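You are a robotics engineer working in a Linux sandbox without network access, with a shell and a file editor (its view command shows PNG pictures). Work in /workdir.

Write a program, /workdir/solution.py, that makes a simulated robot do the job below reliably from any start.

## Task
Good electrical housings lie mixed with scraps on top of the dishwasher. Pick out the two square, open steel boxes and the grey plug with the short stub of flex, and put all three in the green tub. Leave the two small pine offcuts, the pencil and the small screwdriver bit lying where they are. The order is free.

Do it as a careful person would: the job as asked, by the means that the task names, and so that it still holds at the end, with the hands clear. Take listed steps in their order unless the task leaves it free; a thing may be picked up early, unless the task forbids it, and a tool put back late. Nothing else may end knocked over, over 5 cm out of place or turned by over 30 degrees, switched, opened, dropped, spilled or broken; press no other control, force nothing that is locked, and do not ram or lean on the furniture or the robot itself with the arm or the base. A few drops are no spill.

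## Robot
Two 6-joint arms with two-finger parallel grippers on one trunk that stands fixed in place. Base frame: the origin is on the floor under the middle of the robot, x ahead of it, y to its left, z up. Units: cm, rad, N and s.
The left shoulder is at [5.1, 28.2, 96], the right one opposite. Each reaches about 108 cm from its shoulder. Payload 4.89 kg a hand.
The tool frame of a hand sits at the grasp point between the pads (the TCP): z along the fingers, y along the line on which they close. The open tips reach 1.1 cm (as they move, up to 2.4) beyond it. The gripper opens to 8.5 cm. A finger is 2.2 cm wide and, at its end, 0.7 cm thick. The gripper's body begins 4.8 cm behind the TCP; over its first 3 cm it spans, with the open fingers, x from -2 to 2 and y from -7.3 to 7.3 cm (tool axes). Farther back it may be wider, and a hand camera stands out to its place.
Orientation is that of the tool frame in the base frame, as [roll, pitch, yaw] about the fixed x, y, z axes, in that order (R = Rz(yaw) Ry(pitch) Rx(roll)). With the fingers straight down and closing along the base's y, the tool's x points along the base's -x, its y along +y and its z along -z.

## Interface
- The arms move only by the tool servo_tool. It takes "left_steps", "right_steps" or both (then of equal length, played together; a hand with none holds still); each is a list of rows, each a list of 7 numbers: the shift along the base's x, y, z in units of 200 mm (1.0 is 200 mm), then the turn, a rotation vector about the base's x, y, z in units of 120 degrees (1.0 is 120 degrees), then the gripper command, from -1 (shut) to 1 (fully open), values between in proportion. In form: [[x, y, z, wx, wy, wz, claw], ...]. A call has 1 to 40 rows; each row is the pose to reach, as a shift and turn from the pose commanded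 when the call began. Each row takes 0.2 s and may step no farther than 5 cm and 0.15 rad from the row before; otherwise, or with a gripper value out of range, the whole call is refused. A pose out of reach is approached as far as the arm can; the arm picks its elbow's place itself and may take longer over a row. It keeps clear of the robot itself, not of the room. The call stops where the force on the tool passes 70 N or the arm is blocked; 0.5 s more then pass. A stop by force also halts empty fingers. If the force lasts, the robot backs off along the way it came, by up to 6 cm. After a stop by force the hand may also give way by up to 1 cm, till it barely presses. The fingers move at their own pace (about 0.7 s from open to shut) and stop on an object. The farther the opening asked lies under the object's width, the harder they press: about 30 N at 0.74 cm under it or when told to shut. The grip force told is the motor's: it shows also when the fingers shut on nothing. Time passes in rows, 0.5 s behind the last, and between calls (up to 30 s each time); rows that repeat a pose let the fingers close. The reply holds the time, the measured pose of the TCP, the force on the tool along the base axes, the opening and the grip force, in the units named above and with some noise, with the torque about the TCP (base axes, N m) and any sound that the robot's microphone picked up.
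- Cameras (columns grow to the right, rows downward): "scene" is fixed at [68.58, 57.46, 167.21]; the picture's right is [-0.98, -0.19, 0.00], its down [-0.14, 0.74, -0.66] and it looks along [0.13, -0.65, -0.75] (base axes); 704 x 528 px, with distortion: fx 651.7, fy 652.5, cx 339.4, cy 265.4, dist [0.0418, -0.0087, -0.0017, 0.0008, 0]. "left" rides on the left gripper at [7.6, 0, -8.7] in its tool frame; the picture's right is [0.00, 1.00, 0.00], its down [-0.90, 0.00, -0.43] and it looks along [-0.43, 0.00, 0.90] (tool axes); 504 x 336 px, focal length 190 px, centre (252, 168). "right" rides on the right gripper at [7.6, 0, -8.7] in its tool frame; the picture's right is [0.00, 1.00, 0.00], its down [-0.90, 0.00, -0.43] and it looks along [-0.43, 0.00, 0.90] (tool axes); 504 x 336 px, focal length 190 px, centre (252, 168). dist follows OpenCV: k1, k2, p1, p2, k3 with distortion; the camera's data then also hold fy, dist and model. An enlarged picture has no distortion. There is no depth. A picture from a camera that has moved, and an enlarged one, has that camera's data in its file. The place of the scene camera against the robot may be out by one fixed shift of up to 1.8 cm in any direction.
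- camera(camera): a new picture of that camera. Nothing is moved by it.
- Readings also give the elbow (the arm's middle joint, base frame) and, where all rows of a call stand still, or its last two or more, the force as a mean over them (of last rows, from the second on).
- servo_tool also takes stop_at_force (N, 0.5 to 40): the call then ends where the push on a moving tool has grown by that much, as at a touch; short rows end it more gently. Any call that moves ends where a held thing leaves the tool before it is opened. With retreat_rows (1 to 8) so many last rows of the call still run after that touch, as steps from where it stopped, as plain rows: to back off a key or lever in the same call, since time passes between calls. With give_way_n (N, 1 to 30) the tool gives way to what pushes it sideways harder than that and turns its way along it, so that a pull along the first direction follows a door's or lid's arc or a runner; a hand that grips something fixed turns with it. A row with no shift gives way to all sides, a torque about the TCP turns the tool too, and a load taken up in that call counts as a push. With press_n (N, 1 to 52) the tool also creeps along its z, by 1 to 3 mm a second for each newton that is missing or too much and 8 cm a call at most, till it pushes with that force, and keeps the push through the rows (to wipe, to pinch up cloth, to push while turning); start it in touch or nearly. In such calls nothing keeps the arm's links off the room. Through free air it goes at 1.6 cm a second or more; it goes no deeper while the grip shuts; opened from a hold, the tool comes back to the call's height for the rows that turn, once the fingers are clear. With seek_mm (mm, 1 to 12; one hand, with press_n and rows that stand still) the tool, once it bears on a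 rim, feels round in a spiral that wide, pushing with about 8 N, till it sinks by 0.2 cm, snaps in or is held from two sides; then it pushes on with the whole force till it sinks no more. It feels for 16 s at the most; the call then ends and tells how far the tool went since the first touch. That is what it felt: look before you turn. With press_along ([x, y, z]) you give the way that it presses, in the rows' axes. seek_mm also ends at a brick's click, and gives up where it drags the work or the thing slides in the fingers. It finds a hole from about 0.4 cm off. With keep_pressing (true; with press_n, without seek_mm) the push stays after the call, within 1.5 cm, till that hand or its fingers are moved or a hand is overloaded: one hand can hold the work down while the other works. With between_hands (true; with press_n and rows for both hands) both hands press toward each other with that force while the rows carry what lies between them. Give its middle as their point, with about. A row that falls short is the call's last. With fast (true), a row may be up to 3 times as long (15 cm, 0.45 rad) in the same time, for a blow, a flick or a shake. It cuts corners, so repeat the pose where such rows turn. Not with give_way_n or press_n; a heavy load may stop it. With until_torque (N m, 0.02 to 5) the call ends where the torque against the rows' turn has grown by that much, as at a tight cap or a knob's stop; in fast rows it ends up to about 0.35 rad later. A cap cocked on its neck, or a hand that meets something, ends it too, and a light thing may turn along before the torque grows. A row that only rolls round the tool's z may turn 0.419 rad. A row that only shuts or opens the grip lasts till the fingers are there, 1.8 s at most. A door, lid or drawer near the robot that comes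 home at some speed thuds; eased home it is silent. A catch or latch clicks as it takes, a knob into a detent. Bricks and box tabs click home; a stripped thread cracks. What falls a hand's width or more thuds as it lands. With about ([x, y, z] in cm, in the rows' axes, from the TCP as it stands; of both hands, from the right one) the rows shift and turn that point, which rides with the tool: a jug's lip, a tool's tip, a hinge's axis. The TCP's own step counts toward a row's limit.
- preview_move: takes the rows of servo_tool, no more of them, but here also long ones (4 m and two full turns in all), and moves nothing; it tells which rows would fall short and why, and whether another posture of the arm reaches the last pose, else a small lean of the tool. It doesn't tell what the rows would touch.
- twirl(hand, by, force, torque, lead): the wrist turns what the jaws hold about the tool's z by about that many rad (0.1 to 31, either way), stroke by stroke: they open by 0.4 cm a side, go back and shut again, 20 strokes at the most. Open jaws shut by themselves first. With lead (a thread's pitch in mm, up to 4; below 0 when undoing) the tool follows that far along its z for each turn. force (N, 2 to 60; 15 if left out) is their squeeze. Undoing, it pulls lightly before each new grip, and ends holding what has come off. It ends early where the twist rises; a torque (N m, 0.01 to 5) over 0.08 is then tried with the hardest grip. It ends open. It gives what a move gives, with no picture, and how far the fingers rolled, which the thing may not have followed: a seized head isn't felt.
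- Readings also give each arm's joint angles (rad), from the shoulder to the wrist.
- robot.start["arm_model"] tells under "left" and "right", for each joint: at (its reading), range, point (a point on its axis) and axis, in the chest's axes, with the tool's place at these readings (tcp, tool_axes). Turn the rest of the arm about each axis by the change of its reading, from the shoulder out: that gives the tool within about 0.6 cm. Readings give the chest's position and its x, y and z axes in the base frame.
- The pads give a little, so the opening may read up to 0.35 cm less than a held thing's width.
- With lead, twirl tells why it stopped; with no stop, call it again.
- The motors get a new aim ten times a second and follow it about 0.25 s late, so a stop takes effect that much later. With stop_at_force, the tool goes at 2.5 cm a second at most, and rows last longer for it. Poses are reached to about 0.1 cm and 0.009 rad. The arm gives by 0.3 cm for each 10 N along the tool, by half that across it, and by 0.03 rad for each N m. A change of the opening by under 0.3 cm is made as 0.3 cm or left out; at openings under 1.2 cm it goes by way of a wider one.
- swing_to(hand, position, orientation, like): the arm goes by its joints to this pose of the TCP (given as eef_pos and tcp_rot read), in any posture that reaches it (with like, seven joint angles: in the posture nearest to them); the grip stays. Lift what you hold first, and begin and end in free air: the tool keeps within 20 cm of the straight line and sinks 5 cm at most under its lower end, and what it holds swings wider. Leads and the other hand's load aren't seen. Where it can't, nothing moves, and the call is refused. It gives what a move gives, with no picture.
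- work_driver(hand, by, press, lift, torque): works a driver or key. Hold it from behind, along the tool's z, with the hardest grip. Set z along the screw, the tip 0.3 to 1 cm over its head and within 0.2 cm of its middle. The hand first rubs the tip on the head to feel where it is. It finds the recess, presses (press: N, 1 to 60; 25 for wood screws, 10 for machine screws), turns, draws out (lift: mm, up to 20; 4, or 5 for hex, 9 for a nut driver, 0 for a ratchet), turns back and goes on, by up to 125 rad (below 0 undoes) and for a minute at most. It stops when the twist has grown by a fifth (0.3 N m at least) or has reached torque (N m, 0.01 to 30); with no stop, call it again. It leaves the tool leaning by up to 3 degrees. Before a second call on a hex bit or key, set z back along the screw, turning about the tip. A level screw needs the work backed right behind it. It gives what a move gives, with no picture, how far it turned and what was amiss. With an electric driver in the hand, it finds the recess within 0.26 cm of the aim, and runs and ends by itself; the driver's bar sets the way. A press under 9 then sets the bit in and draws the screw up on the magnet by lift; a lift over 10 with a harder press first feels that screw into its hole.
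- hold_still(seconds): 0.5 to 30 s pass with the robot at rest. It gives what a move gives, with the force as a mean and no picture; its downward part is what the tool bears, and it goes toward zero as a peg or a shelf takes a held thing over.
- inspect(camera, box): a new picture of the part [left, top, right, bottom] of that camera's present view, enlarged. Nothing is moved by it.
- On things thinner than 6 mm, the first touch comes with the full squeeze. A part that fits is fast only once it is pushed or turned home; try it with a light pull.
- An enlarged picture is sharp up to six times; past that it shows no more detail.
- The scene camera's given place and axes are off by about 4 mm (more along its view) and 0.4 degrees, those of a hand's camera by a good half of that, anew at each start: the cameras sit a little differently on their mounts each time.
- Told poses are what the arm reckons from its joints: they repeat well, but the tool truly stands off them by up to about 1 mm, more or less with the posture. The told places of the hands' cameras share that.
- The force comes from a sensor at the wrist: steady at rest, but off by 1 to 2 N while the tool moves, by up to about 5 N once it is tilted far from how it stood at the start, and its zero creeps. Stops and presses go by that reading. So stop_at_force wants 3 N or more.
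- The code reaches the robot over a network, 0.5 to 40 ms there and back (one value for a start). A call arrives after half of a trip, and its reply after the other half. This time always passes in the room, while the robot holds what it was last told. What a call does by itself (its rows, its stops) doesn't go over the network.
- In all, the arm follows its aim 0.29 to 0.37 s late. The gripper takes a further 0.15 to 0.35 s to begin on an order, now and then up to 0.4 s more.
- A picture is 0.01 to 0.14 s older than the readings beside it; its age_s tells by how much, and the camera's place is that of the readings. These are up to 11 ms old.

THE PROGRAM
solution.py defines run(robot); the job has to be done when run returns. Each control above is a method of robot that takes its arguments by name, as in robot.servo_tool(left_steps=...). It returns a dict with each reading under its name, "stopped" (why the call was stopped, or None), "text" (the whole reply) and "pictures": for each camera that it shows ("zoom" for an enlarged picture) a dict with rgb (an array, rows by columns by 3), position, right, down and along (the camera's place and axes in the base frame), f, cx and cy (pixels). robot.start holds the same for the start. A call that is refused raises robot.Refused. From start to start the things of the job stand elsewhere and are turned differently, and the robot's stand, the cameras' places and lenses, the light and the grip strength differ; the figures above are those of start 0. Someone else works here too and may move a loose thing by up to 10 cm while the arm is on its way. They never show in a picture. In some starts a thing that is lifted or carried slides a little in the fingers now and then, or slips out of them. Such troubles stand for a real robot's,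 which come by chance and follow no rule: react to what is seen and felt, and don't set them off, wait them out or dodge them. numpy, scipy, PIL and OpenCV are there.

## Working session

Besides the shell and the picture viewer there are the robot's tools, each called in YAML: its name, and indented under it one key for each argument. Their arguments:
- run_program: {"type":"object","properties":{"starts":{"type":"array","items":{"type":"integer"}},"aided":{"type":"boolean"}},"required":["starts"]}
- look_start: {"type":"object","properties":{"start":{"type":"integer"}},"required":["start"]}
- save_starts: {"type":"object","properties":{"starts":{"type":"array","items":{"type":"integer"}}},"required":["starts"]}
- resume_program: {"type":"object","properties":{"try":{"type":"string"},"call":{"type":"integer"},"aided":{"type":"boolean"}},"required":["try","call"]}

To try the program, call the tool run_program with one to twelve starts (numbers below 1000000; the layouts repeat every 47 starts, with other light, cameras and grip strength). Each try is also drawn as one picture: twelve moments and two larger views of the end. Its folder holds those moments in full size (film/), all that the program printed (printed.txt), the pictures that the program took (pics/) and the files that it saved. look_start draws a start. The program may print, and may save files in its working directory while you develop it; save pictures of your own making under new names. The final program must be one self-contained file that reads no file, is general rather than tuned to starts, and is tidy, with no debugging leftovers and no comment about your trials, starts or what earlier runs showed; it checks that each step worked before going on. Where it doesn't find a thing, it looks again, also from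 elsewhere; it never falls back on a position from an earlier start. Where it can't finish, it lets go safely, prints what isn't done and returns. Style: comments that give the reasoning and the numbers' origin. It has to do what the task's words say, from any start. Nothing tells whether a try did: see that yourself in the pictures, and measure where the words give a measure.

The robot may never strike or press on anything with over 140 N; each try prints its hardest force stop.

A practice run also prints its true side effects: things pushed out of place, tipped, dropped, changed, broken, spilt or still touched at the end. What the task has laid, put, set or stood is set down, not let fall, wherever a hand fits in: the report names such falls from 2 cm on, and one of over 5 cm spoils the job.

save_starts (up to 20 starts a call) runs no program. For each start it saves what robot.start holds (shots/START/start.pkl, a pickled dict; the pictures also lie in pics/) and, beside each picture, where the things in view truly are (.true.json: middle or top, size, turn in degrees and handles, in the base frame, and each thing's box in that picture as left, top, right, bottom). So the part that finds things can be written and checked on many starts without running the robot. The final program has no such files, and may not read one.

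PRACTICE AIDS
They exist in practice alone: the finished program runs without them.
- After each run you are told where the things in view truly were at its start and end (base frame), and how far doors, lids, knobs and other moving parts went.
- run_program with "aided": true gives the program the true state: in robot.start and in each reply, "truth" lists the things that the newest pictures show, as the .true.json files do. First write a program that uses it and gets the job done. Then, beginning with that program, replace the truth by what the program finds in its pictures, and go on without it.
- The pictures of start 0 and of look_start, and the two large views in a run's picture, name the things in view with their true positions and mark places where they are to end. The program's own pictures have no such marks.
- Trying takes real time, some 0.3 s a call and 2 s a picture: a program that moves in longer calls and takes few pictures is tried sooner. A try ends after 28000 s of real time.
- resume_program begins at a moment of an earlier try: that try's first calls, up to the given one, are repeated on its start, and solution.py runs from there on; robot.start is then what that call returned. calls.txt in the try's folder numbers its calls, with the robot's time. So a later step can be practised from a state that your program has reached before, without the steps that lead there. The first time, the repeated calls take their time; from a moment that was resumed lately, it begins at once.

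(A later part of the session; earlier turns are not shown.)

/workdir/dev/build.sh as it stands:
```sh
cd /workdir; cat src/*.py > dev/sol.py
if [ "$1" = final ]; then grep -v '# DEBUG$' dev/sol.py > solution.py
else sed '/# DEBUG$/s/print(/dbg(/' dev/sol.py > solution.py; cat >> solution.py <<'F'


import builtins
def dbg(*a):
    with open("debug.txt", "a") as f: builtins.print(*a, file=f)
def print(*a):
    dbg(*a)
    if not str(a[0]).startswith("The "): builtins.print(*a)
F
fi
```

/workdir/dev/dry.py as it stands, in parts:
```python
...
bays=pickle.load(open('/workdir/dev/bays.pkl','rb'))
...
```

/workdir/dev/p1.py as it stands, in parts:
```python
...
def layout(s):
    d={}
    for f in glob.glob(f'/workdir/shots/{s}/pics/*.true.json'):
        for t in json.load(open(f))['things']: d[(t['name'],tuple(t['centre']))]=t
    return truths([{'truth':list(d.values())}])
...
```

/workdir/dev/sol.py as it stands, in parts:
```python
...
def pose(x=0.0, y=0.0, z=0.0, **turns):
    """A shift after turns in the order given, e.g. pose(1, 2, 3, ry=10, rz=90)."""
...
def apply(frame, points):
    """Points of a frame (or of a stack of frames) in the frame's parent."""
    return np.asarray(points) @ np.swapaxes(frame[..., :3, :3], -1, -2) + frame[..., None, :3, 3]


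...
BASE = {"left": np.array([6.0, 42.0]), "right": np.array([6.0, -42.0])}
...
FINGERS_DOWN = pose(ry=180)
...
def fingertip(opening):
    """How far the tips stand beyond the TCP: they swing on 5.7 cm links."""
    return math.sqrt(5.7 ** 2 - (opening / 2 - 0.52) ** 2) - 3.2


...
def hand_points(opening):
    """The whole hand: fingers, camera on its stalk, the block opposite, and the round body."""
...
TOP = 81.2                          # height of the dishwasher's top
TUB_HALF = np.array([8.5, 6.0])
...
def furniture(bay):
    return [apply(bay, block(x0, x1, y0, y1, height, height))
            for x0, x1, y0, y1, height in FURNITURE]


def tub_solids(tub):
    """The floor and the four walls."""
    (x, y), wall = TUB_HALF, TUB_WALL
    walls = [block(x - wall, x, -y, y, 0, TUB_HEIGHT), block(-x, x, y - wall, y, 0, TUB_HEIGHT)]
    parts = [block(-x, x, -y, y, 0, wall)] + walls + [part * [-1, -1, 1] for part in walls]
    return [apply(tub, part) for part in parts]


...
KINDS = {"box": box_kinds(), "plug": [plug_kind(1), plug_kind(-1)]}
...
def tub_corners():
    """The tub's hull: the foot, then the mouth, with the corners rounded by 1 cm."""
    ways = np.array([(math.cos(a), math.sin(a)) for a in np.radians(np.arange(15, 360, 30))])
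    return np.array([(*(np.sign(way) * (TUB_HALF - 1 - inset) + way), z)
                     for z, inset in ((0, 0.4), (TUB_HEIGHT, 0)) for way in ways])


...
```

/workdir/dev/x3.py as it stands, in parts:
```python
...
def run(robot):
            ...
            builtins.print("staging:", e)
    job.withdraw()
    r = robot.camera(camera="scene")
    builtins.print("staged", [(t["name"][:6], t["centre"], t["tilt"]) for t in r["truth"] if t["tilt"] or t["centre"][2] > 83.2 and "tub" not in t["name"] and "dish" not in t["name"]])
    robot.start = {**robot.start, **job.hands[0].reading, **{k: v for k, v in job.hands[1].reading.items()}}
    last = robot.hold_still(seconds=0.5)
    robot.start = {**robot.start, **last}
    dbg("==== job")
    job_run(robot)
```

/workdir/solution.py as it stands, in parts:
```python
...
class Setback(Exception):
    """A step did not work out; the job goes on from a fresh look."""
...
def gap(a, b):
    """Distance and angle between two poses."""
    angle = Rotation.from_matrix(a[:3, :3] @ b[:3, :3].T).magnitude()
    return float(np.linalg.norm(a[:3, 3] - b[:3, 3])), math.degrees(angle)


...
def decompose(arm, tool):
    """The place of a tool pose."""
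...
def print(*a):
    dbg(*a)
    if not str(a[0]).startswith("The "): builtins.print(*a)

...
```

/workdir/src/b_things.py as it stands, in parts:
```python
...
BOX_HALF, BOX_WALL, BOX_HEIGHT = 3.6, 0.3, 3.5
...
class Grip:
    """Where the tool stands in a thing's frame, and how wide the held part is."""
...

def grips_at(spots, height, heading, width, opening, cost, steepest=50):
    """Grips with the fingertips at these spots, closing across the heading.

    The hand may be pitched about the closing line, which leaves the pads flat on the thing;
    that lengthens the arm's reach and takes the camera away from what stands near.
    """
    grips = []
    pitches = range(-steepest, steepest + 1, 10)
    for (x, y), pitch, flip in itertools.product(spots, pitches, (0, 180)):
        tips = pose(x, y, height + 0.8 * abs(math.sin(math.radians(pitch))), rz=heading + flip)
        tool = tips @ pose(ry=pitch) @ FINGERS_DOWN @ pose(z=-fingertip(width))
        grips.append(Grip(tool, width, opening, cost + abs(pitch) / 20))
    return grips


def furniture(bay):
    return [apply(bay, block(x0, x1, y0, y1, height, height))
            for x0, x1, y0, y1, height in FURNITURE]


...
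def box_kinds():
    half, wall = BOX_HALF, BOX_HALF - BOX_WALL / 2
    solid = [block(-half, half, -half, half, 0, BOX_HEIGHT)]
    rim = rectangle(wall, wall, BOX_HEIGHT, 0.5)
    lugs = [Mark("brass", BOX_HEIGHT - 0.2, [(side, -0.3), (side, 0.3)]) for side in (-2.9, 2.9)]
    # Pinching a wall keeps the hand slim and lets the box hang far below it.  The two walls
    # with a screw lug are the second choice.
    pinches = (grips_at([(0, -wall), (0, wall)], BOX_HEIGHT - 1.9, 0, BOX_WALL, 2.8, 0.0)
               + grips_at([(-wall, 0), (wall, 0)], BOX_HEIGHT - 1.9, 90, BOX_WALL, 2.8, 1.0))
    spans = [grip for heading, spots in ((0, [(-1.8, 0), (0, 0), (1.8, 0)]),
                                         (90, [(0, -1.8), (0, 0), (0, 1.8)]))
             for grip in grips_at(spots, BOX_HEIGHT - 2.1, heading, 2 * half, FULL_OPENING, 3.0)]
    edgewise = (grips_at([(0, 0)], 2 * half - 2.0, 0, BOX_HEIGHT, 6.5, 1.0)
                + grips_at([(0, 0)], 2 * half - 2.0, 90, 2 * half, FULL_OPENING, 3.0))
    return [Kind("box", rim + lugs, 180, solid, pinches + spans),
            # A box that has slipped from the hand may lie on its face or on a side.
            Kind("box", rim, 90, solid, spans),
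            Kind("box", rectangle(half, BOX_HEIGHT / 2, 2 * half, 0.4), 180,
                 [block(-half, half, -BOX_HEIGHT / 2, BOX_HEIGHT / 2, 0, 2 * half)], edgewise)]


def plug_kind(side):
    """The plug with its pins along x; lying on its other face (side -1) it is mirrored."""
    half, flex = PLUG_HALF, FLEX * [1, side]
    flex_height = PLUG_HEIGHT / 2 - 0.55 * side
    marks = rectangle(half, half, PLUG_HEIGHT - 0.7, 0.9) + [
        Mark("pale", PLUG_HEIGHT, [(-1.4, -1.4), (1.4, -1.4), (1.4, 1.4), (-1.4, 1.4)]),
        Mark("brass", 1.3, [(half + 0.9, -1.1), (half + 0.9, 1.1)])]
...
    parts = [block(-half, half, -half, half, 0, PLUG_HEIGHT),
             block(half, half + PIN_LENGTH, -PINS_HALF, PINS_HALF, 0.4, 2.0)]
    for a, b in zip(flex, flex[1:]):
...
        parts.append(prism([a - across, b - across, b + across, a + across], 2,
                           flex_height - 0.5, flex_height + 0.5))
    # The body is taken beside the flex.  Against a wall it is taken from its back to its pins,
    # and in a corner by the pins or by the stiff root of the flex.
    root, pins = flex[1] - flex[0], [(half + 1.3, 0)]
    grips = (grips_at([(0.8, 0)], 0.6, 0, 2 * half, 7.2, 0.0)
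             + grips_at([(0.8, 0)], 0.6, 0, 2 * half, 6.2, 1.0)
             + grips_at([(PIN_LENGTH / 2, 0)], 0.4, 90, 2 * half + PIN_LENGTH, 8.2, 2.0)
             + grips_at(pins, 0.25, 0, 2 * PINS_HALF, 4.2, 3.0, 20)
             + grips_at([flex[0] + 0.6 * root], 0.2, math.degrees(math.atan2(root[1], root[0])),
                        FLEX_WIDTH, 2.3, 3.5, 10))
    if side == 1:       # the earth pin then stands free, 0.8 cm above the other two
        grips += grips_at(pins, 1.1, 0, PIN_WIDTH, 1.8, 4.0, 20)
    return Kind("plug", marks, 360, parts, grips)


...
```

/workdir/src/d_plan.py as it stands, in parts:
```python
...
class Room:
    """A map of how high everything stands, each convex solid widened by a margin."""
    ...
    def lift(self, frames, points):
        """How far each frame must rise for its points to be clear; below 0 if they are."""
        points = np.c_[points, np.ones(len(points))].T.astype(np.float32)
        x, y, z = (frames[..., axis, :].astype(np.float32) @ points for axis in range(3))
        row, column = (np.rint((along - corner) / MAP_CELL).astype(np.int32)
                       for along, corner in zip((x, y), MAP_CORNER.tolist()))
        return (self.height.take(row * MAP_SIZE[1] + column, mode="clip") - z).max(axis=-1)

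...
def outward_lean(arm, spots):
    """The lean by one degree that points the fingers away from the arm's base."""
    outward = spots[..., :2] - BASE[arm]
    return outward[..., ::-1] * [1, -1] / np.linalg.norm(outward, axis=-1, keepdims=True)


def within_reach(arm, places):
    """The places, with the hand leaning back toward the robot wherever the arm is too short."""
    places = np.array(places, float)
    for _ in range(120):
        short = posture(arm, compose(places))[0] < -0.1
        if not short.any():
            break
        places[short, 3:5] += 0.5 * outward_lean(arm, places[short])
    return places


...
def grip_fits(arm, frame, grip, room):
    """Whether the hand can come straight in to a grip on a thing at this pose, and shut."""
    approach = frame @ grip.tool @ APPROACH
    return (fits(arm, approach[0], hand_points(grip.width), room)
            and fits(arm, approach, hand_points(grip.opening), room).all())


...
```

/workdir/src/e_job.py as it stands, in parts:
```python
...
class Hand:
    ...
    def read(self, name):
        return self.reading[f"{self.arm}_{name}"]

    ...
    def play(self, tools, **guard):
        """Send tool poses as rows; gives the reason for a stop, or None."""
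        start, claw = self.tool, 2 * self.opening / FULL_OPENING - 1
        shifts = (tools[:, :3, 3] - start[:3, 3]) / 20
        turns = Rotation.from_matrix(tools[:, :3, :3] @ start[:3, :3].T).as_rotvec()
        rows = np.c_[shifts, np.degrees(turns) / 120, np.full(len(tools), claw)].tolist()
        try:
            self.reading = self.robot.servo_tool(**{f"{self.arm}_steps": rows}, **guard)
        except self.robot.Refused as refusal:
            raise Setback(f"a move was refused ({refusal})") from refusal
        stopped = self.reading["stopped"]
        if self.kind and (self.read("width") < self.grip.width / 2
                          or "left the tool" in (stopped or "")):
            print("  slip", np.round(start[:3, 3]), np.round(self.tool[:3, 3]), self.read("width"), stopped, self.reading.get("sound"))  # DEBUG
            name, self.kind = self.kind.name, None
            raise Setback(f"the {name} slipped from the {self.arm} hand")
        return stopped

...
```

```bash
cd /workdir; for s in 48 49 50; do echo "--- $s"; sed '/==== job/q' runs/018_start$s/debug.txt | cut -c1-200; done; sed -n 10,26p runs/018_start50/calls.txt | tr '\n' ';'; echo; echo --- 57;  sed -n '/==== job/,$p' runs/018_start57/debug.txt | grep -v "^  tub\|inside\|entry" | sed 's/np.float64//g' | cut -c1-190 | head -50;  echo --- 48; sed -n '/==== job/,$p' runs/018_start48/debug.txt | grep  "found\|plug" | sed 's/np.float64//g' | cut -c1-190;  echo --- 49; sed -n '/==== job/,$p' runs/018_start49/debug.txt | grep  "found\|box" | sed 's/np.float64//g' | cut -c1-190
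```

```text
--- 48
  tub [93.1 10.1] 0.05
  found [('b0', 0.9, 76, 12), ('b0', 0.81, 86, -20), ('b1', 0.88, 76, 12), ('b1', 0.8, 86, -20), ('b2', 0.32, 76, -22), ('b2', 0.32, 84, -15), ('p0', 0.78, 74, -18), ('p1', 0.39, 74, -18)]
  close box 0.88 [76.1 11.4] [0.5 1. ] tub 0.08
  shut 0.0 30.8 [-0.3, 0.4, 1.1]
  close plug 0.94 [ 74.5 -18.4] [0.3 2. ] tub 0.0
  shut 5.0 42.3 [0.1, 0.4, 1.1]
==== job
--- 49
  tub [99.6 16.2] 0.07
  found [('b0', 0.9, 78, 21), ('b0', 0.79, 99, -13), ('b1', 0.88, 78, 21), ('b1', 0.77, 99, -13), ('b2', 0.5, 76, 22), ('b2', 0.3, 95, -15), ('p0', 0.8, 74, -15), ('p0', 0.3, 78, 22), ('p1', 0.36, 74,
  close box 0.89 [78.1 21. ] [0.4 2. ] tub 0.43
  shut 0.28 18.2 [-0.2, -0.3, 0.1]
  slip [79. 18. 87.] [ 77.   8. 102.] 0.0 stopped in row 14 (left hand): the held thing left the tool; the commanded pose is now the measured one None
  close plug 0.92 [ 74.2 -14.6] [0.3 4. ] tub 0.0
  shut 0.0 18.4 [-0.5, -0.3, 0.4]
==== job
--- 50
  tub [92.3 15.4] 0.05
  found [('b0', 0.87, 75, 24), ('b0', 0.85, 91, -20), ('b1', 0.89, 75, 24), ('b1', 0.8, 91, -20), ('b1', 0.3, 71, -13), ('b2', 0.36, 75, 25), ('b2', 0.37, 89, -18), ('b2', 0.32, 70, 31), ('p0', 0.86, 
  close box 0.9 [74.7 24. ] [0.4 0. ] tub 0.02
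  shut 0.0 31.6 [-0.3, 0.3, 0.3]
  close plug 0.93 [ 72.1 -14.3] [0.1 0. ] tub 0.0
  shut 5.01 43.4 [-0.1, -0.2, 3.2]
  laid [ 72.1 -14.3] 0.11 [0.3, 0.1, 1.2]
==== job
10 28.2 s servo_tool;11 28.2 s inspect;12 29.8 s servo_tool;13 33.1 s servo_tool;14 34.7 s servo_tool;15 36.5 s servo_tool;16 38.5 s servo_tool;17 42.2 s servo_tool;18 45.1 s servo_tool;19 45.1 s inspect;20 46.7 s servo_tool;21 50.1 s servo_tool;22 51.9 s servo_tool;23 53.7 s servo_tool;24 59.7 s servo_tool;25 63.3 s servo_tool;26 68.9 s servo_tool;
--- 57
==== job
  found [('b0', 0.8, 96, -22), ('b0', 0.52, 80, 3), ('b1', 0.78, 96, -22), ('b1', 0.64, 80, 2), ('b2', 0.35, 79, 2), ('b2', 0.31, 94, -19), ('p0', 0.56, 91, -1), ('p1', 0.32, 85, -4), ('p1',
  choose box [(0.04), (0.02)]
  close box 0.7 [80.2  2.1] [0.6 3. ] tub 0.09
  shut 0.29 28.4 [0.2, -0.3, 4.5]
  in tub lowest -0.0 short 0.0 False [90. 13. 86.  0. -0.  4.] [-0.1, -0.4, -0.1]
The box is in the tub.
  choose box [(0.54), inf]
  close box 0.89 [ 96. -22.] [0.3 1. ] tub 0.0
  shut 0.29 28.0 [-0.1, -0.9, 0.5]
  laid [74.6 -9.1] -0.02 [-0.5, -0.6, 0.9]
  choose box [(0.04), (0.03)]
  close box 0.9 [74.5 -8.7] [0.4 0. ] tub 0.0
  shut 0.29 28.0 [-0.4, 0.2, 1.4]
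  in tub lowest 3.5 short 0.1 False [  90.   13.   89.    0.   -1. -170.] [0.2, 0.3, 1.0]
The box is in the tub.
  choose plug [inf, inf]
Looking again, as no hand can grip the plug.
  found [('p0', 0.55, 91, -1)]
  choose plug [(8.5), (8.52)]
  close plug 0.46 [91.6 -0.8] [1. 0.] tub 0.22
Looking again, as the plug is not where it lay.
  found [('p0', 0.61, 91, -1)]
  choose plug [inf, inf]
Looking again, as no hand can grip the plug.
  found [('p0', 0.61, 91, -1)]
  choose plug [inf, inf]
Looking again, as no hand can grip the plug.
  found [('p0', 0.58, 91, -1), ('p1', 0.3, 91, -1)]
  choose plug [inf, inf]
Looking again, as no hand can grip the plug.
  found [('p0', 0.61, 91, -1), ('p1', 0.31, 91, -1)]
  choose plug [inf, inf]
Looking again, as no hand can grip the plug.
  found [('p0', 0.55, 91, -1)]
  choose plug [(8.9), (8.57)]
  close plug 0.66 [90.7 -1.5] [0.4 0. ] tub 0.07
  shut 7.05 32.5 [0.1, 0.2, 2.3]
  laid [75.1 18.9] 0.03 [-1.2, -1.1, -1.0]
  choose plug [(1.03), (0.01)]
  close plug 0.92 [74.6 18.9] [0.5 2. ] tub 0.03
  shut 4.99 32.1 [0.4, 0.8, 0.9]
  in tub lowest 3.5 short 3.2 True [90. 14. 88.  4. -1. 24.] [0.1, 0.4, 1.0]
The plug is in the tub.
  found []
Both boxes and the plug are in the tub.
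--- 48
  found [('b0', 0.92, 77, 20), ('b0', 0.81, 86, -20), ('b1', 0.9, 77, 20), ('b1', 0.79, 86, -20), ('b2', 0.4, 75, 21), ('b2', 0.35, 75, 18), ('b2', 0.31, 69, -7), ('p0', 0.63, 71, -5), ('p1'
  choose plug [(3.04), (3.02)]
  close plug 0.68 [71.1 -4.3] [0.4 1. ] tub 0.0
  choose plug [(0.01), (0.01)]
  close plug 0.91 [72.1 -7.7] [0.3 3. ] tub 0.03
The plug is in the tub.
  found []
Both boxes and the plug are in the tub.
--- 49
  found [('b0', 0.75, 71, 0), ('b0', 0.77, 99, -13), ('b1', 0.73, 71, 0), ('b1', 0.75, 99, -13), ('b2', 0.38, 70, 0), ('p0', 0.77, 79, -12), ('p1', 0.37, 79, -13)]
  choose box [(0.01), (0.03)]
  close box 0.78 [71.4  0.3] [0.1 0. ] tub 0.0
The box is in the tub.
  choose box [(1.01), (5.0)]
  close box 0.94 [ 99.  -13.2] [0.1 1. ] tub 0.0
  choose box [(0.5), (0.02)]
  close box 0.88 [84.1 10.6] [0. 1.] tub 0.15
The box is in the tub.
  found []
Both boxes and the plug are in the tub.
```

```bash
cd /workdir; python - <<'E'
p='src/e_job.py'; s=open(p).read()
s=s.replace('''        stopped = self.reading["stopped"]
''','''        stopped = self.reading["stopped"]
        print("  LAG", self.arm, np.round(gap(self.tool, tools[-1]), 1), len(tools), np.round(decompose(self.arm, tools[0])), np.round(decompose(self.arm, tools[-1])), np.round(decompose(self.arm, self.tool)), self.read("joint angles"), self.reading["text"][:300]) if not stopped and (gap(self.tool, tools[-1])[0] > 0.5 or gap(self.tool, tools[-1])[1] > 1.2) else 0  # DEBUG
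''')
s=s.replace('''            raise Setback(f"a move was refused''','''            print("  REFUSED", np.round(gap(start, tools[0]), 1), np.round(rows[0], 3), np.round(decompose(self.arm, start)), np.round(decompose(self.arm, tools[0])))  # DEBUG
            raise Setback(f"a move was refused''')
open(p,'w').write(s)
E
bash dev/build.sh; (echo; echo "SEED, RAIL = 0, False"; sed 's/^    job_run(robot)/    pass/' dev/x3.py) >> solution.py
```

```text
(no output)
```

run_program:
  starts: [50]
  aided: true

```text
start 50: the program ran to its end; ended at 86 s after 35 calls; force stops 0; side effects: none; picture: runs/019_start50/film.png
truly, at the start (base frame, cm): single steel back box middle [74.9, 24.1, 82.9], turned -125.0 degrees; green tub middle [91.9, 15.2, 88.4], turned -82.0 degrees; single steel back box middle [91.1, -20.0, 82.9], turned -167.0 degrees; plug with a flex stub middle [73.5, -17.8, 82.4], turned 5.0 degrees
truly, at the end (base frame, cm): single steel back box middle [74.6, 18.9, 82.9], turned -125.0 degrees; green tub middle [91.9, 15.2, 88.4], turned -82.0 degrees; single steel back box middle [91.1, -20.0, 82.9], turned -167.0 degrees; plug with a flex stub middle [73.5, -17.8, 82.4], turned 5.0 degrees
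truly, parts that move: built-in dishwasher program dial turns from 0 (shut) to 240 (open) degrees: 0 at the start, 0 to 0 on the way, 0 at the end; top peninsula drawer slides from 0 (shut) to 400 (open) mm: 0 at the start, 0 to 0 on the way, 0 at the end
staging: the fingers did not close on the box
staging: a move was refused (row 1 steps farther than a row can; nothing moved)
staged []
```

```bash
cd /workdir; cut -c1-600 runs/019_start50/debug.txt | grep -v found
```

```text
  tub [92.2 15.4] 0.05
  close box 0.93 [74.6 24. ] [0.4 1. ] tub 0.02
  shut 0.0 31.8 [-0.2, -0.2, 0.6]
  close plug 0.92 [ 72.2 -14.3] [0.1 2. ] tub 0.0
  shut 5.04 43.1 [-0.1, -0.7, 0.7]
  LAG right [12.8 21.6] 25 [ 85.   9. 102.   9. -14. 114.] [ 95.  28.  91.  37. -47. 201.] [ 92.  23. 103.  36. -48. 179.] [0.489, 1.431, 0.0, 0.037, 2.512, 1.436, -2.548] t: 62.9
left_eef_pos: [48.09, 24.96, 117.99]
left_tcp_rot: [-3.141, 0.005, 3.138]
left_wrist_force: [-0.2, 0.3, 0.5]
left_moment: [-0.04, -0.04, -0.01]
left_width: 2.79
left_finger_force: 0.0
left_joint angles: [0.086, -0.134, 0.0, 1.604, 1.473, 1.571, 0.082]
left_elbow: [0.18, 41.8, 138.1]
right_ee
  REFUSED [14.7 21.6] [ 0.131  0.241 -0.679 -0.122 -0.092  0.097 -1.   ] [ 92.  23. 103.  36. -48. 179.] [ 95.  28.  89.  37. -47. 201.]
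  laid [ 72.2 -14.3] -0.01 [1.0, 0.1, 0.3]
==== job
```

```bash
cd /workdir; python - <<'E'
p='src/d_plan.py'; s=open(p).read()
s=s.replace('''        if not short.any():
            break
        places[short, 3:5] += 0.5 * outward_lean(arm, places[short])
    return places
''','''        if not short.any():
            return places
        places[short, 3:5] += 0.5 * outward_lean(arm, places[short])
    raise Setback(f"the way leads out of the {arm} arm's reach")
''')
open(p,'w').write(s)
E
bash dev/build.sh; cd dev; cat > mc2.py <<'E'
from dry import *
rng=np.random.default_rng(int(sys.argv[1])); hist=collections.Counter()
for it in range(int(sys.argv[2])):
    s=rng.integers(20); tub=layout(s)['tub'][0]; bay=bays[s]; F=furniture(bay)
    hull=[apply(tub,tub_corners())]; R=Room(F+hull,.1); N=Room(hull,3,)
    rooms={sl:Room(F+tub_solids(tub@np.diag([*(1-sl/TUB_HALF),1,1])),.1) for sl in (0,1,1.8)}
    for name in KINDS:
        k=KINDS[name][0]; P=np.vstack(k.parts)
        while 1:
            fr=pose(*(tub[:2,3]+rng.uniform(-20,20,2)),TOP,rz=rng.uniform(0,360))
            if fr[0,3]<tub[0,3]+2 and R.lift(fr,P)<=.01 and N.lift(fr,P)>1: break
        ok=next((sl for sl,room in rooms.items() if any(grip_fits(a,fr,g,room) for g in k.grips for a in BASE)),None)
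        hist[name,ok]+=1
        if ok is None: print(name,np.round(np.linalg.inv(bay)@fr[:,3])[:2],np.round(fr[:2,3]),'tub',np.round(np.linalg.inv(tub)@fr[:,3])[:2],flush=True)
print(sorted(hist.items(),key=str))
E
export OMP_NUM_THREADS=1; python mc2.py 1 100 > d1.txt 2>&1 & python mc2.py 2 100 > d2.txt 2>&1; wait; cat d1.txt d2.txt | cut -c1-250
```

```text
plug [32.  4.] [98.  8.] tub [-2. -9.]
plug [39.  3.] [105.   1.] tub [-3. 16.]
plug [36.  6.] [103.   4.] tub [-0. 13.]
plug [32.  9.] [103.   8.] tub [-1.  9.]
box [35.  2.] [106.   5.] tub [ -2. -12.]
[(('box', 0), 99), (('box', None), 1), (('plug', 0), 93), (('plug', 1), 2), (('plug', 1.8), 1), (('plug', None), 4)]
plug [34.  2.] [101.   6.] tub [  1. -11.]
plug [34.  3.] [100.   2.] tub [ -1. -11.]
plug [35.  2.] [101.   6.] tub [  1. -11.]
plug [29.  7.] [101.   6.] tub [ 1. 12.]
plug [33.  1.] [100.   5.] tub [ -0. -12.]
[(('box', 0), 100), (('plug', 0), 90), (('plug', 1), 3), (('plug', 1.8), 2), (('plug', None), 5)]
```

```bash
cd /workdir; python - <<'E'
p='src/b_things.py'; s=open(p).read()
a=s.index('def grips_at'); b=s.index('def furniture')
s=s[:a]+'''def grips_at(spots, height, heading, width, opening, cost, pitches=range(-60, 61, 10)):
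    """Grips with the fingertips at these spots, closing across the heading.

    The hand may be pitched about the closing line (above 0: toward the heading), which leaves
    the pads flat on the thing; that lengthens the arm's reach and avoids what stands near.
    """
    grips = []
    for (x, y), pitch, flip in itertools.product(spots, pitches, (0, 180)):
        raised = height + 0.8 * abs(math.sin(math.radians(pitch)))     # for the tips' corners
        tips = pose(x, y, raised, ry=pitch, rz=heading) @ pose(rz=flip)
        tool = tips @ FINGERS_DOWN @ pose(z=-fingertip(width))
        grips.append(Grip(tool, width, opening, cost + abs(pitch) / 20))
    return grips


'''+s[b:]
s=s.replace('''    pinches = (grips_at([(0, -wall), (0, wall)], BOX_HEIGHT - 1.9, 0, BOX_WALL, 2.8, 0.0)
               + grips_at([(-wall, 0), (wall, 0)], BOX_HEIGHT - 1.9, 90, BOX_WALL, 2.8, 1.0))
''','''    pinches = [grip for heading, spots, cost in ((0, [(0, -wall), (0, wall)], 0.0),
                                                 (90, [(-wall, 0), (wall, 0)], 1.0))
               for grip in grips_at(spots, BOX_HEIGHT - 1.9, heading, BOX_WALL, 2.8, cost)]
''')
s=s.replace("4.2, 3.0, 20)","4.2, 3.0, (0, 10, 20))").replace("FLEX_WIDTH, 2.3, 3.5, 10))","FLEX_WIDTH, 2.3, 3.5, (0, 10, 20, 30)))").replace("1.8, 4.0, 20)","1.8, 4.0, (-10, 0, 10, 20))")
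open(p,'w').write(s)
E
bash dev/build.sh; cd dev; cat > q11.py <<'E'
from dry import *
# do the hand's points enter the thing's own solids where they should not?
k=KINDS['box'][0]
for g in k.grips[:26]:
    P=apply(g.tool,hand_points(g.opening)); m=(P[:,2]<BOX_HEIGHT)&(np.abs(P[:,1])<3.6)
    print(round(g.cost,1),np.round(g.tool[:3,2],2),'max |x| inside',np.abs(P[m,0]).max().round(2),'low',P[:,2].min().round(2)) if g.tool[1,1]>0 else 0
k=KINDS['plug'][0]
for g in k.grips:
    P=apply(g.tool,np.vstack([hand_points(g.opening),hand_points(g.width+.1)])); d=np.minimum.reduce([2.5-np.abs(P[:,0]),2.5-np.abs(P[:,1]),2.1-P[:,2]]).max()
    if d>0 or P[:,2].min()<.02: print('plug',g.cost,g.width,np.round(g.tool[:3,2],2),round(d,2),P[:,2].min().round(2))
E
export OMP_NUM_THREADS=1; python q11.py; python mc2.py 1 100 > d1.txt 2>&1 & python mc2.py 2 100 > d2.txt 2>&1; wait; tail -qn1 d1.txt d2.txt | cut -c1-250
```

```text
3.0 [ 0.87  0.   -0.5 ] max |x| inside 15.87 low 0.21
2.5 [ 0.77  0.   -0.64] max |x| inside 15.97 low 1.41
2.0 [ 0.64  0.   -0.77] max |x| inside 2.51 low 1.45
1.5 [ 0.5   0.   -0.87] max |x| inside 1.93 low 1.5
1.0 [ 0.34  0.   -0.94] max |x| inside 1.7 low 1.55
0.5 [ 0.17  0.   -0.98] max |x| inside 1.42 low 1.61
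0.0 [ 0.  0. -1.] max |x| inside 1.1 low 1.66
0.5 [-0.17  0.   -0.98] max |x| inside 1.42 low 1.61
1.0 [-0.34  0.   -0.94] max |x| inside 1.7 low 1.55
1.5 [-0.5   0.   -0.87] max |x| inside 1.93 low 1.5
2.0 [-0.64  0.   -0.77] max |x| inside 2.51 low 1.45
2.5 [-0.77  0.   -0.64] max |x| inside 3.18 low 1.41
3.0 [-0.87  0.   -0.5 ] max |x| inside 12.55 low 1.37
plug 3.0 5.0 [ 0.87  0.   -0.5 ] -0.05 -0.96
plug 3.0 5.0 [-0.87  0.   -0.5 ] -0.05 -0.96
plug 4.0 5.0 [ 0.87  0.   -0.5 ] -0.05 -0.96
plug 4.0 5.0 [-0.87  0.   -0.5 ] -0.05 -0.96
plug 5.0 6.9 [ 0.    0.87 -0.5 ] -0.05 -1.39
plug 5.0 6.9 [-0.   -0.87 -0.5 ] -0.05 -1.39
[(('box', 0), 99), (('box', None), 1), (('plug', 0), 96), (('plug', 1.8), 1), (('plug', None), 3)]
[(('box', 0), 100), (('plug', 0), 90), (('plug', 1), 3), (('plug', 1.8), 2), (('plug', None), 5)]
```

```bash
cd /workdir; ls; wc -l src/* solution.py; cat dev/build.sh; cat src/a_head.py src/b_things.py
```

```text
dev
pics
runs
shots
solution.py
src
start0
   128 src/a_head.py
   161 src/b_things.py
   213 src/c_vision.py
   229 src/d_plan.py
   450 src/e_job.py
  1189 solution.py
  2370 total
cd /workdir; cat src/*.py > dev/sol.py
if [ "$1" = final ]; then grep -v '# DEBUG$' dev/sol.py > solution.py
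else sed '/# DEBUG$/s/print(/dbg(/' dev/sol.py > solution.py; cat >> solution.py <<'F'


import builtins
def dbg(*a):
    with open("debug.txt", "a") as f: builtins.print(*a, file=f)
def print(*a):
    dbg(*a)
    if not str(a[0]).startswith("The "): builtins.print(*a)
F
fi
"""Put the two steel back boxes and the plug from the dishwasher top into the green tub.

The hand cameras find the dishwasher bay, the tub and the three things by matching their
known outlines.  All that is seen goes into a height map, against which each grip and each
move of the hand is checked.  The tub is narrower than the hand and stands near the end of
the arm's reach, so the pose in which a thing is set down in it is searched for.  A thing
that the arm nearest to the tub cannot grip well is first laid within its reach.

Units: cm, N and degrees.  Poses are 4 x 4 matrices in the base frame; a thing's own frame
has its origin under its middle, on what it stands on.
"""
import collections
import functools
import itertools
import math
from dataclasses import dataclass

import cv2
import numpy as np
from scipy import ndimage, optimize
from scipy.spatial.transform import Rotation


class Setback(Exception):
    """A step did not work out; the job goes on from a fresh look."""


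# ---------------------------------------------------------------------------- geometry

def pose(x=0.0, y=0.0, z=0.0, **turns):
    """A shift after turns in the order given, e.g. pose(1, 2, 3, ry=10, rz=90)."""
    result = np.eye(4)
    for name, angle in turns.items():
        turn = Rotation.from_euler(name[1], angle, degrees=True).as_matrix()
        result[:3, :3] = turn @ result[:3, :3]
    result[:3, 3] = x, y, z
    return result


def apply(frame, points):
    """Points of a frame (or of a stack of frames) in the frame's parent."""
    return np.asarray(points) @ np.swapaxes(frame[..., :3, :3], -1, -2) + frame[..., None, :3, 3]


def gap(a, b):
    """Distance and angle between two poses."""
    angle = Rotation.from_matrix(a[:3, :3] @ b[:3, :3].T).magnitude()
    return float(np.linalg.norm(a[:3, 3] - b[:3, 3])), math.degrees(angle)


def trace(corners, spacing=0.7):
    """Points along a polyline."""
    corners = np.asarray(corners, float)
    return np.vstack([np.linspace(a, b, int(np.linalg.norm(b - a) / spacing) + 2)
                      for a, b in zip(corners, corners[1:])])


def prism(profile, axis, low, high):
    """Points on the edges of a prism; the profile lies across the axis (0, 1 or 2)."""
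    ends = [np.insert(np.array(profile, float), axis, end, axis=1) for end in (low, high)]
    rings = [trace(np.vstack([end, end[:1]])) for end in ends]
    return np.vstack(rings + [trace(pair) for pair in zip(*ends)])


def ring(radius, z, spacing):
    """Points on a level circle, so many degrees apart."""
    angles = np.radians(np.arange(0, 360, spacing))
    return np.c_[radius * np.cos(angles), radius * np.sin(angles), np.full(len(angles), z)]


def block(x0, x1, y0, y1, z0, z1):
    return prism([(x0, y0), (x1, y0), (x1, y1), (x0, y1)], 2, z0, z1)


# ---------------------------------------------------------------------------- the robot

# The arm's measures, from robot.start["arm_model"].
BASE = {"left": np.array([6.0, 42.0]), "right": np.array([6.0, -42.0])}
INWARD = {"left": -1, "right": 1}   # the sign of y toward the other arm
SHOULDER_Z = 96.0
ARM_LENGTH = 81.7                   # upper arm and forearm
WRIST_ASIDE = 13.4                  # from the forearm's plane inward to the wrist
WRIST_AHEAD = 10.0                  # from the wrist's first joint to its second
WRIST_RADIUS = 7.0                  # of the joints' housings, with a margin
TOOL_LENGTH = 24.2                  # from there to the TCP
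REACH_RESERVE = 0.7                 # keeps the elbow bent by 15 degrees, where it moves well
MAX_TWIST = 160.0                   # the last joint ends at 175 degrees either way
FULL_OPENING = 8.5
FINGERS_DOWN = pose(ry=180)
CAMERA = np.array([7.6, 0.0, -8.7])  # in the tool frame, as are its right, down and along
CAMERA_AXES = pose(rz=90, ry=-25.5)
FOCAL_LENGTH, PICTURE_HALF = 190.0, np.array([252, 168])


def fingertip(opening):
    """How far the tips stand beyond the TCP: they swing on 5.7 cm links."""
    return math.sqrt(5.7 ** 2 - (opening / 2 - 0.52) ** 2) - 3.2


def finger_parts(opening):
    """The palm and the linkage in the tool frame, measured in side views of the hand."""
    face, tip = opening / 2, fingertip(opening)
    root = tip - 3.8
    elbow_y = np.interp(opening, [0, 5, 8.5], [6.2, 6.85, 6.85])
    elbow_z = np.interp(opening, [0, 5, 8.5], [-6.2, -7.5, -8.6])
    finger = [
        prism([(face, tip), (face + 0.7, tip), (face + 1.25, tip - 0.6), (face + 1.25, root),
               (face, root)], 0, -1.1, 1.1),
        prism([(face + 0.2, root), (face + 2.95, root - 0.55), (face + 3.2, root - 1.1),
               (elbow_y, elbow_z + 0.3), (elbow_y - 0.3, elbow_z - 0.6), (3.7, -10.1)],
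              0, -1.35, 1.35),
        prism([(face + 1.35, root - 1.4), (face + 0.15, root - 1.4), (0.6, -7.6), (2.0, -8.2)],
              0, -1.95, 1.95)]
    palm = prism([(-2, -4.8), (2, -4.8), (4.2, -8), (3.7, -10.1), (-3.7, -10.1), (-4.2, -8)],
                 0, -1.5, 1.5)
    return finger + [part * [1, -1, 1] for part in finger] + [palm]


@functools.lru_cache(maxsize=None)
def hand_points(opening):
    """The whole hand: fingers, camera on its stalk, the block opposite, and the round body."""
    camera = prism([(8.6, -8.25), (9.6, -10.3), (7.35, -11.4), (6.45, -9.35)], 1, -1.3, 1.3)
    stalk = prism([(6.9, -10.2), (3.7, -11.3), (3.7, -12.3), (7.3, -11.1)], 1, -0.6, 0.6)
    body = [ring(3.75, z, 18) for z in np.arange(-10.1, -20, -1.2)]
    parts = finger_parts(opening) + [camera, stalk, block(-5.45, -3.3, -1.7, 1.7, -11.9, -8.25),
                                     *body]
    return np.unique(np.round(np.vstack(parts), 2), axis=0)


# ---------------------------------------------------------------------------- the things
# Sizes were measured in the hand cameras' pictures.

TOP = 81.2                          # height of the dishwasher's top
TUB_HALF = np.array([8.5, 6.0])
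TUB_WALL = 0.4                      # also the thickness of its floor
TUB_HEIGHT = 14.5
BOX_HALF, BOX_WALL, BOX_HEIGHT = 3.6, 0.3, 3.5
PLUG_HALF, PLUG_HEIGHT = 2.5, 2.4
PIN_LENGTH, PIN_WIDTH, PINS_HALF, FLEX_WIDTH = 1.9, 0.65, 1.4, 0.7
FLEX = np.array([(-1.1, -2.6), (-1.8, -5.1), (-1.6, -6.0), (-0.1, -8.2), (1.4, -8.55),
                 (2.3, -8.2), (3.8, -6.8)])
SCRAP_HEIGHT = 1.5                  # the offcuts are the tallest scraps

# What stands round the top, as x0, x1, y0, y1, height, from the middle of the front rail's
# inner edge: front and left rails, a bracket, both cabinets, the back panel, a pillar.
FURNITURE = [(-9, 0.2, -30, 30, 2.0), (0, 47, 27.8, 30.3, 2.2), (30, 35.5, 24.7, 28, 4.0),
             (-11, 48, -90, -29.8, 5.9), (-11, 48, 30.2, 90, 5.9), (46.3, 50, -90, 47, 6.5),
             (20, 52, 46, 90, 150)]
BAY_MIDDLE = np.array([23.0, -1.0])
BAY_HALF = np.array([23.0, 28.8])


@dataclass(eq=False)
class Mark:
    """A level line on a thing, and the cue that shows it in a picture."""
    cue: str
    height: float
    corners: list


@dataclass(eq=False)
class Grip:
    """Where the tool stands in a thing's frame, and how wide the held part is."""
    tool: np.ndarray
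    width: float
    opening: float      # on the way in
    cost: float

    @property
    def release(self):
        """An opening that frees the thing and keeps the hand slim."""
        return min(self.width + 1.6, FULL_OPENING)


@dataclass(eq=False)
class Kind:
    """A thing in one of the ways that it can lie."""
    name: str
    marks: list
    symmetry: int       # it looks the same again after a turn by this angle
    parts: list         # convex solids; the first is the body
    grips: list

    @property
    def least_cost(self):
        return min(grip.cost for grip in self.grips)


@dataclass(eq=False)
class Thing:
    kind: Kind
    pose: np.ndarray
    score: float

    @property
    def solids(self):
        return [apply(self.pose, part) for part in self.kind.parts]


def rectangle(half_x, half_y, height, trim):
    """The four edges of a level face, without its rounded corners."""
    x, y = half_x - trim, half_y - trim
    return ([Mark("edge", height, [(side, -y), (side, y)]) for side in (-half_x, half_x)]
            + [Mark("edge", height, [(-x, side), (x, side)]) for side in (-half_y, half_y)])


def grips_at(spots, height, heading, width, opening, cost, pitches=range(-60, 61, 10)):
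    """Grips with the fingertips at these spots, closing across the heading.

    The hand may be pitched about the closing line (above 0: toward the heading), which leaves
    the pads flat on the thing; that lengthens the arm's reach and avoids what stands near.
    """
    grips = []
    for (x, y), pitch, flip in itertools.product(spots, pitches, (0, 180)):
        raised = height + 0.8 * abs(math.sin(math.radians(pitch)))     # for the tips' corners
        tips = pose(x, y, raised, ry=pitch, rz=heading) @ pose(rz=flip)
        tool = tips @ FINGERS_DOWN @ pose(z=-fingertip(width))
        grips.append(Grip(tool, width, opening, cost + abs(pitch) / 20))
    return grips


def furniture(bay):
    return [apply(bay, block(x0, x1, y0, y1, height, height))
            for x0, x1, y0, y1, height in FURNITURE]


def tub_solids(tub):
    """The floor and the four walls."""
    (x, y), wall = TUB_HALF, TUB_WALL
    walls = [block(x - wall, x, -y, y, 0, TUB_HEIGHT), block(-x, x, y - wall, y, 0, TUB_HEIGHT)]
    parts = [block(-x, x, -y, y, 0, wall)] + walls + [part * [-1, -1, 1] for part in walls]
    return [apply(tub, part) for part in parts]


def box_kinds():
    half, wall = BOX_HALF, BOX_HALF - BOX_WALL / 2
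    solid = [block(-half, half, -half, half, 0, BOX_HEIGHT)]
    rim = rectangle(wall, wall, BOX_HEIGHT, 0.5)
    lugs = [Mark("brass", BOX_HEIGHT - 0.2, [(side, -0.3), (side, 0.3)]) for side in (-2.9, 2.9)]
    # Pinching a wall keeps the hand slim and lets the box hang far below it.  The two walls
    # with a screw lug are the second choice.
    pinches = [grip for heading, spots, cost in ((0, [(0, -wall), (0, wall)], 0.0),
                                                 (90, [(-wall, 0), (wall, 0)], 1.0))
               for grip in grips_at(spots, BOX_HEIGHT - 1.9, heading, BOX_WALL, 2.8, cost)]
    spans = [grip for heading, spots in ((0, [(-1.8, 0), (0, 0), (1.8, 0)]),
                                         (90, [(0, -1.8), (0, 0), (0, 1.8)]))
             for grip in grips_at(spots, BOX_HEIGHT - 2.1, heading, 2 * half, FULL_OPENING, 3.0)]
    edgewise = (grips_at([(0, 0)], 2 * half - 2.0, 0, BOX_HEIGHT, 6.5, 1.0)
                + grips_at([(0, 0)], 2 * half - 2.0, 90, 2 * half, FULL_OPENING, 3.0))
    return [Kind("box", rim + lugs, 180, solid, pinches + spans),
            # A box that has slipped from the hand may lie on its face or on a side.
            Kind("box", rim, 90, solid, spans),
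            Kind("box", rectangle(half, BOX_HEIGHT / 2, 2 * half, 0.4), 180,
                 [block(-half, half, -BOX_HEIGHT / 2, BOX_HEIGHT / 2, 0, 2 * half)], edgewise)]


def plug_kind(side):
    """The plug with its pins along x; lying on its other face (side -1) it is mirrored."""
    half, flex = PLUG_HALF, FLEX * [1, side]
    flex_height = PLUG_HEIGHT / 2 - 0.55 * side
    marks = rectangle(half, half, PLUG_HEIGHT - 0.7, 0.9) + [
        Mark("pale", PLUG_HEIGHT, [(-1.4, -1.4), (1.4, -1.4), (1.4, 1.4), (-1.4, 1.4)]),
        Mark("brass", 1.3, [(half + 0.9, -1.1), (half + 0.9, 1.1)])]
    marks += [Mark("dark", flex_height, flex[first:first + 3]) for first in (0, 2, 4)]
    parts = [block(-half, half, -half, half, 0, PLUG_HEIGHT),
             block(half, half + PIN_LENGTH, -PINS_HALF, PINS_HALF, 0.4, 2.0)]
    for a, b in zip(flex, flex[1:]):
        across = FLEX_WIDTH / 2 * np.array([a[1] - b[1], b[0] - a[0]]) / np.linalg.norm(b - a)
        parts.append(prism([a - across, b - across, b + across, a + across], 2,
                           flex_height - 0.5, flex_height + 0.5))
    # The body is taken beside the flex.  Against a wall it is taken from its back to its pins,
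    # and in a corner by the pins or by the stiff root of the flex.
    root, pins = flex[1] - flex[0], [(half + 1.3, 0)]
    grips = (grips_at([(0.8, 0)], 0.6, 0, 2 * half, 7.2, 0.0)
             + grips_at([(0.8, 0)], 0.6, 0, 2 * half, 6.2, 1.0)
             + grips_at([(PIN_LENGTH / 2, 0)], 0.4, 90, 2 * half + PIN_LENGTH, 8.2, 2.0)
             + grips_at(pins, 0.25, 0, 2 * PINS_HALF, 4.2, 3.0, (0, 10, 20))
             + grips_at([flex[0] + 0.6 * root], 0.2, math.degrees(math.atan2(root[1], root[0])),
                        FLEX_WIDTH, 2.3, 3.5, (0, 10, 20, 30)))
    if side == 1:       # the earth pin then stands free, 0.8 cm above the other two
        grips += grips_at(pins, 1.1, 0, PIN_WIDTH, 1.8, 4.0, (-10, 0, 10, 20))
    return Kind("plug", marks, 360, parts, grips)


KINDS = {"box": box_kinds(), "plug": [plug_kind(1), plug_kind(-1)]}
BAY_MARKS = ([Mark("edge", 5.6, [(2, y), (20, y)]) for y in (-31.65, -29.9, 30.3, 32.1)]
             + [Mark("edge", 1.5, [(x, -20), (x, 20)]) for x in (-8.2, -7.2, -0.8, 0.1)]
             + [Mark("edge", 2.0, [(2, 28), (20, 28)])])
```

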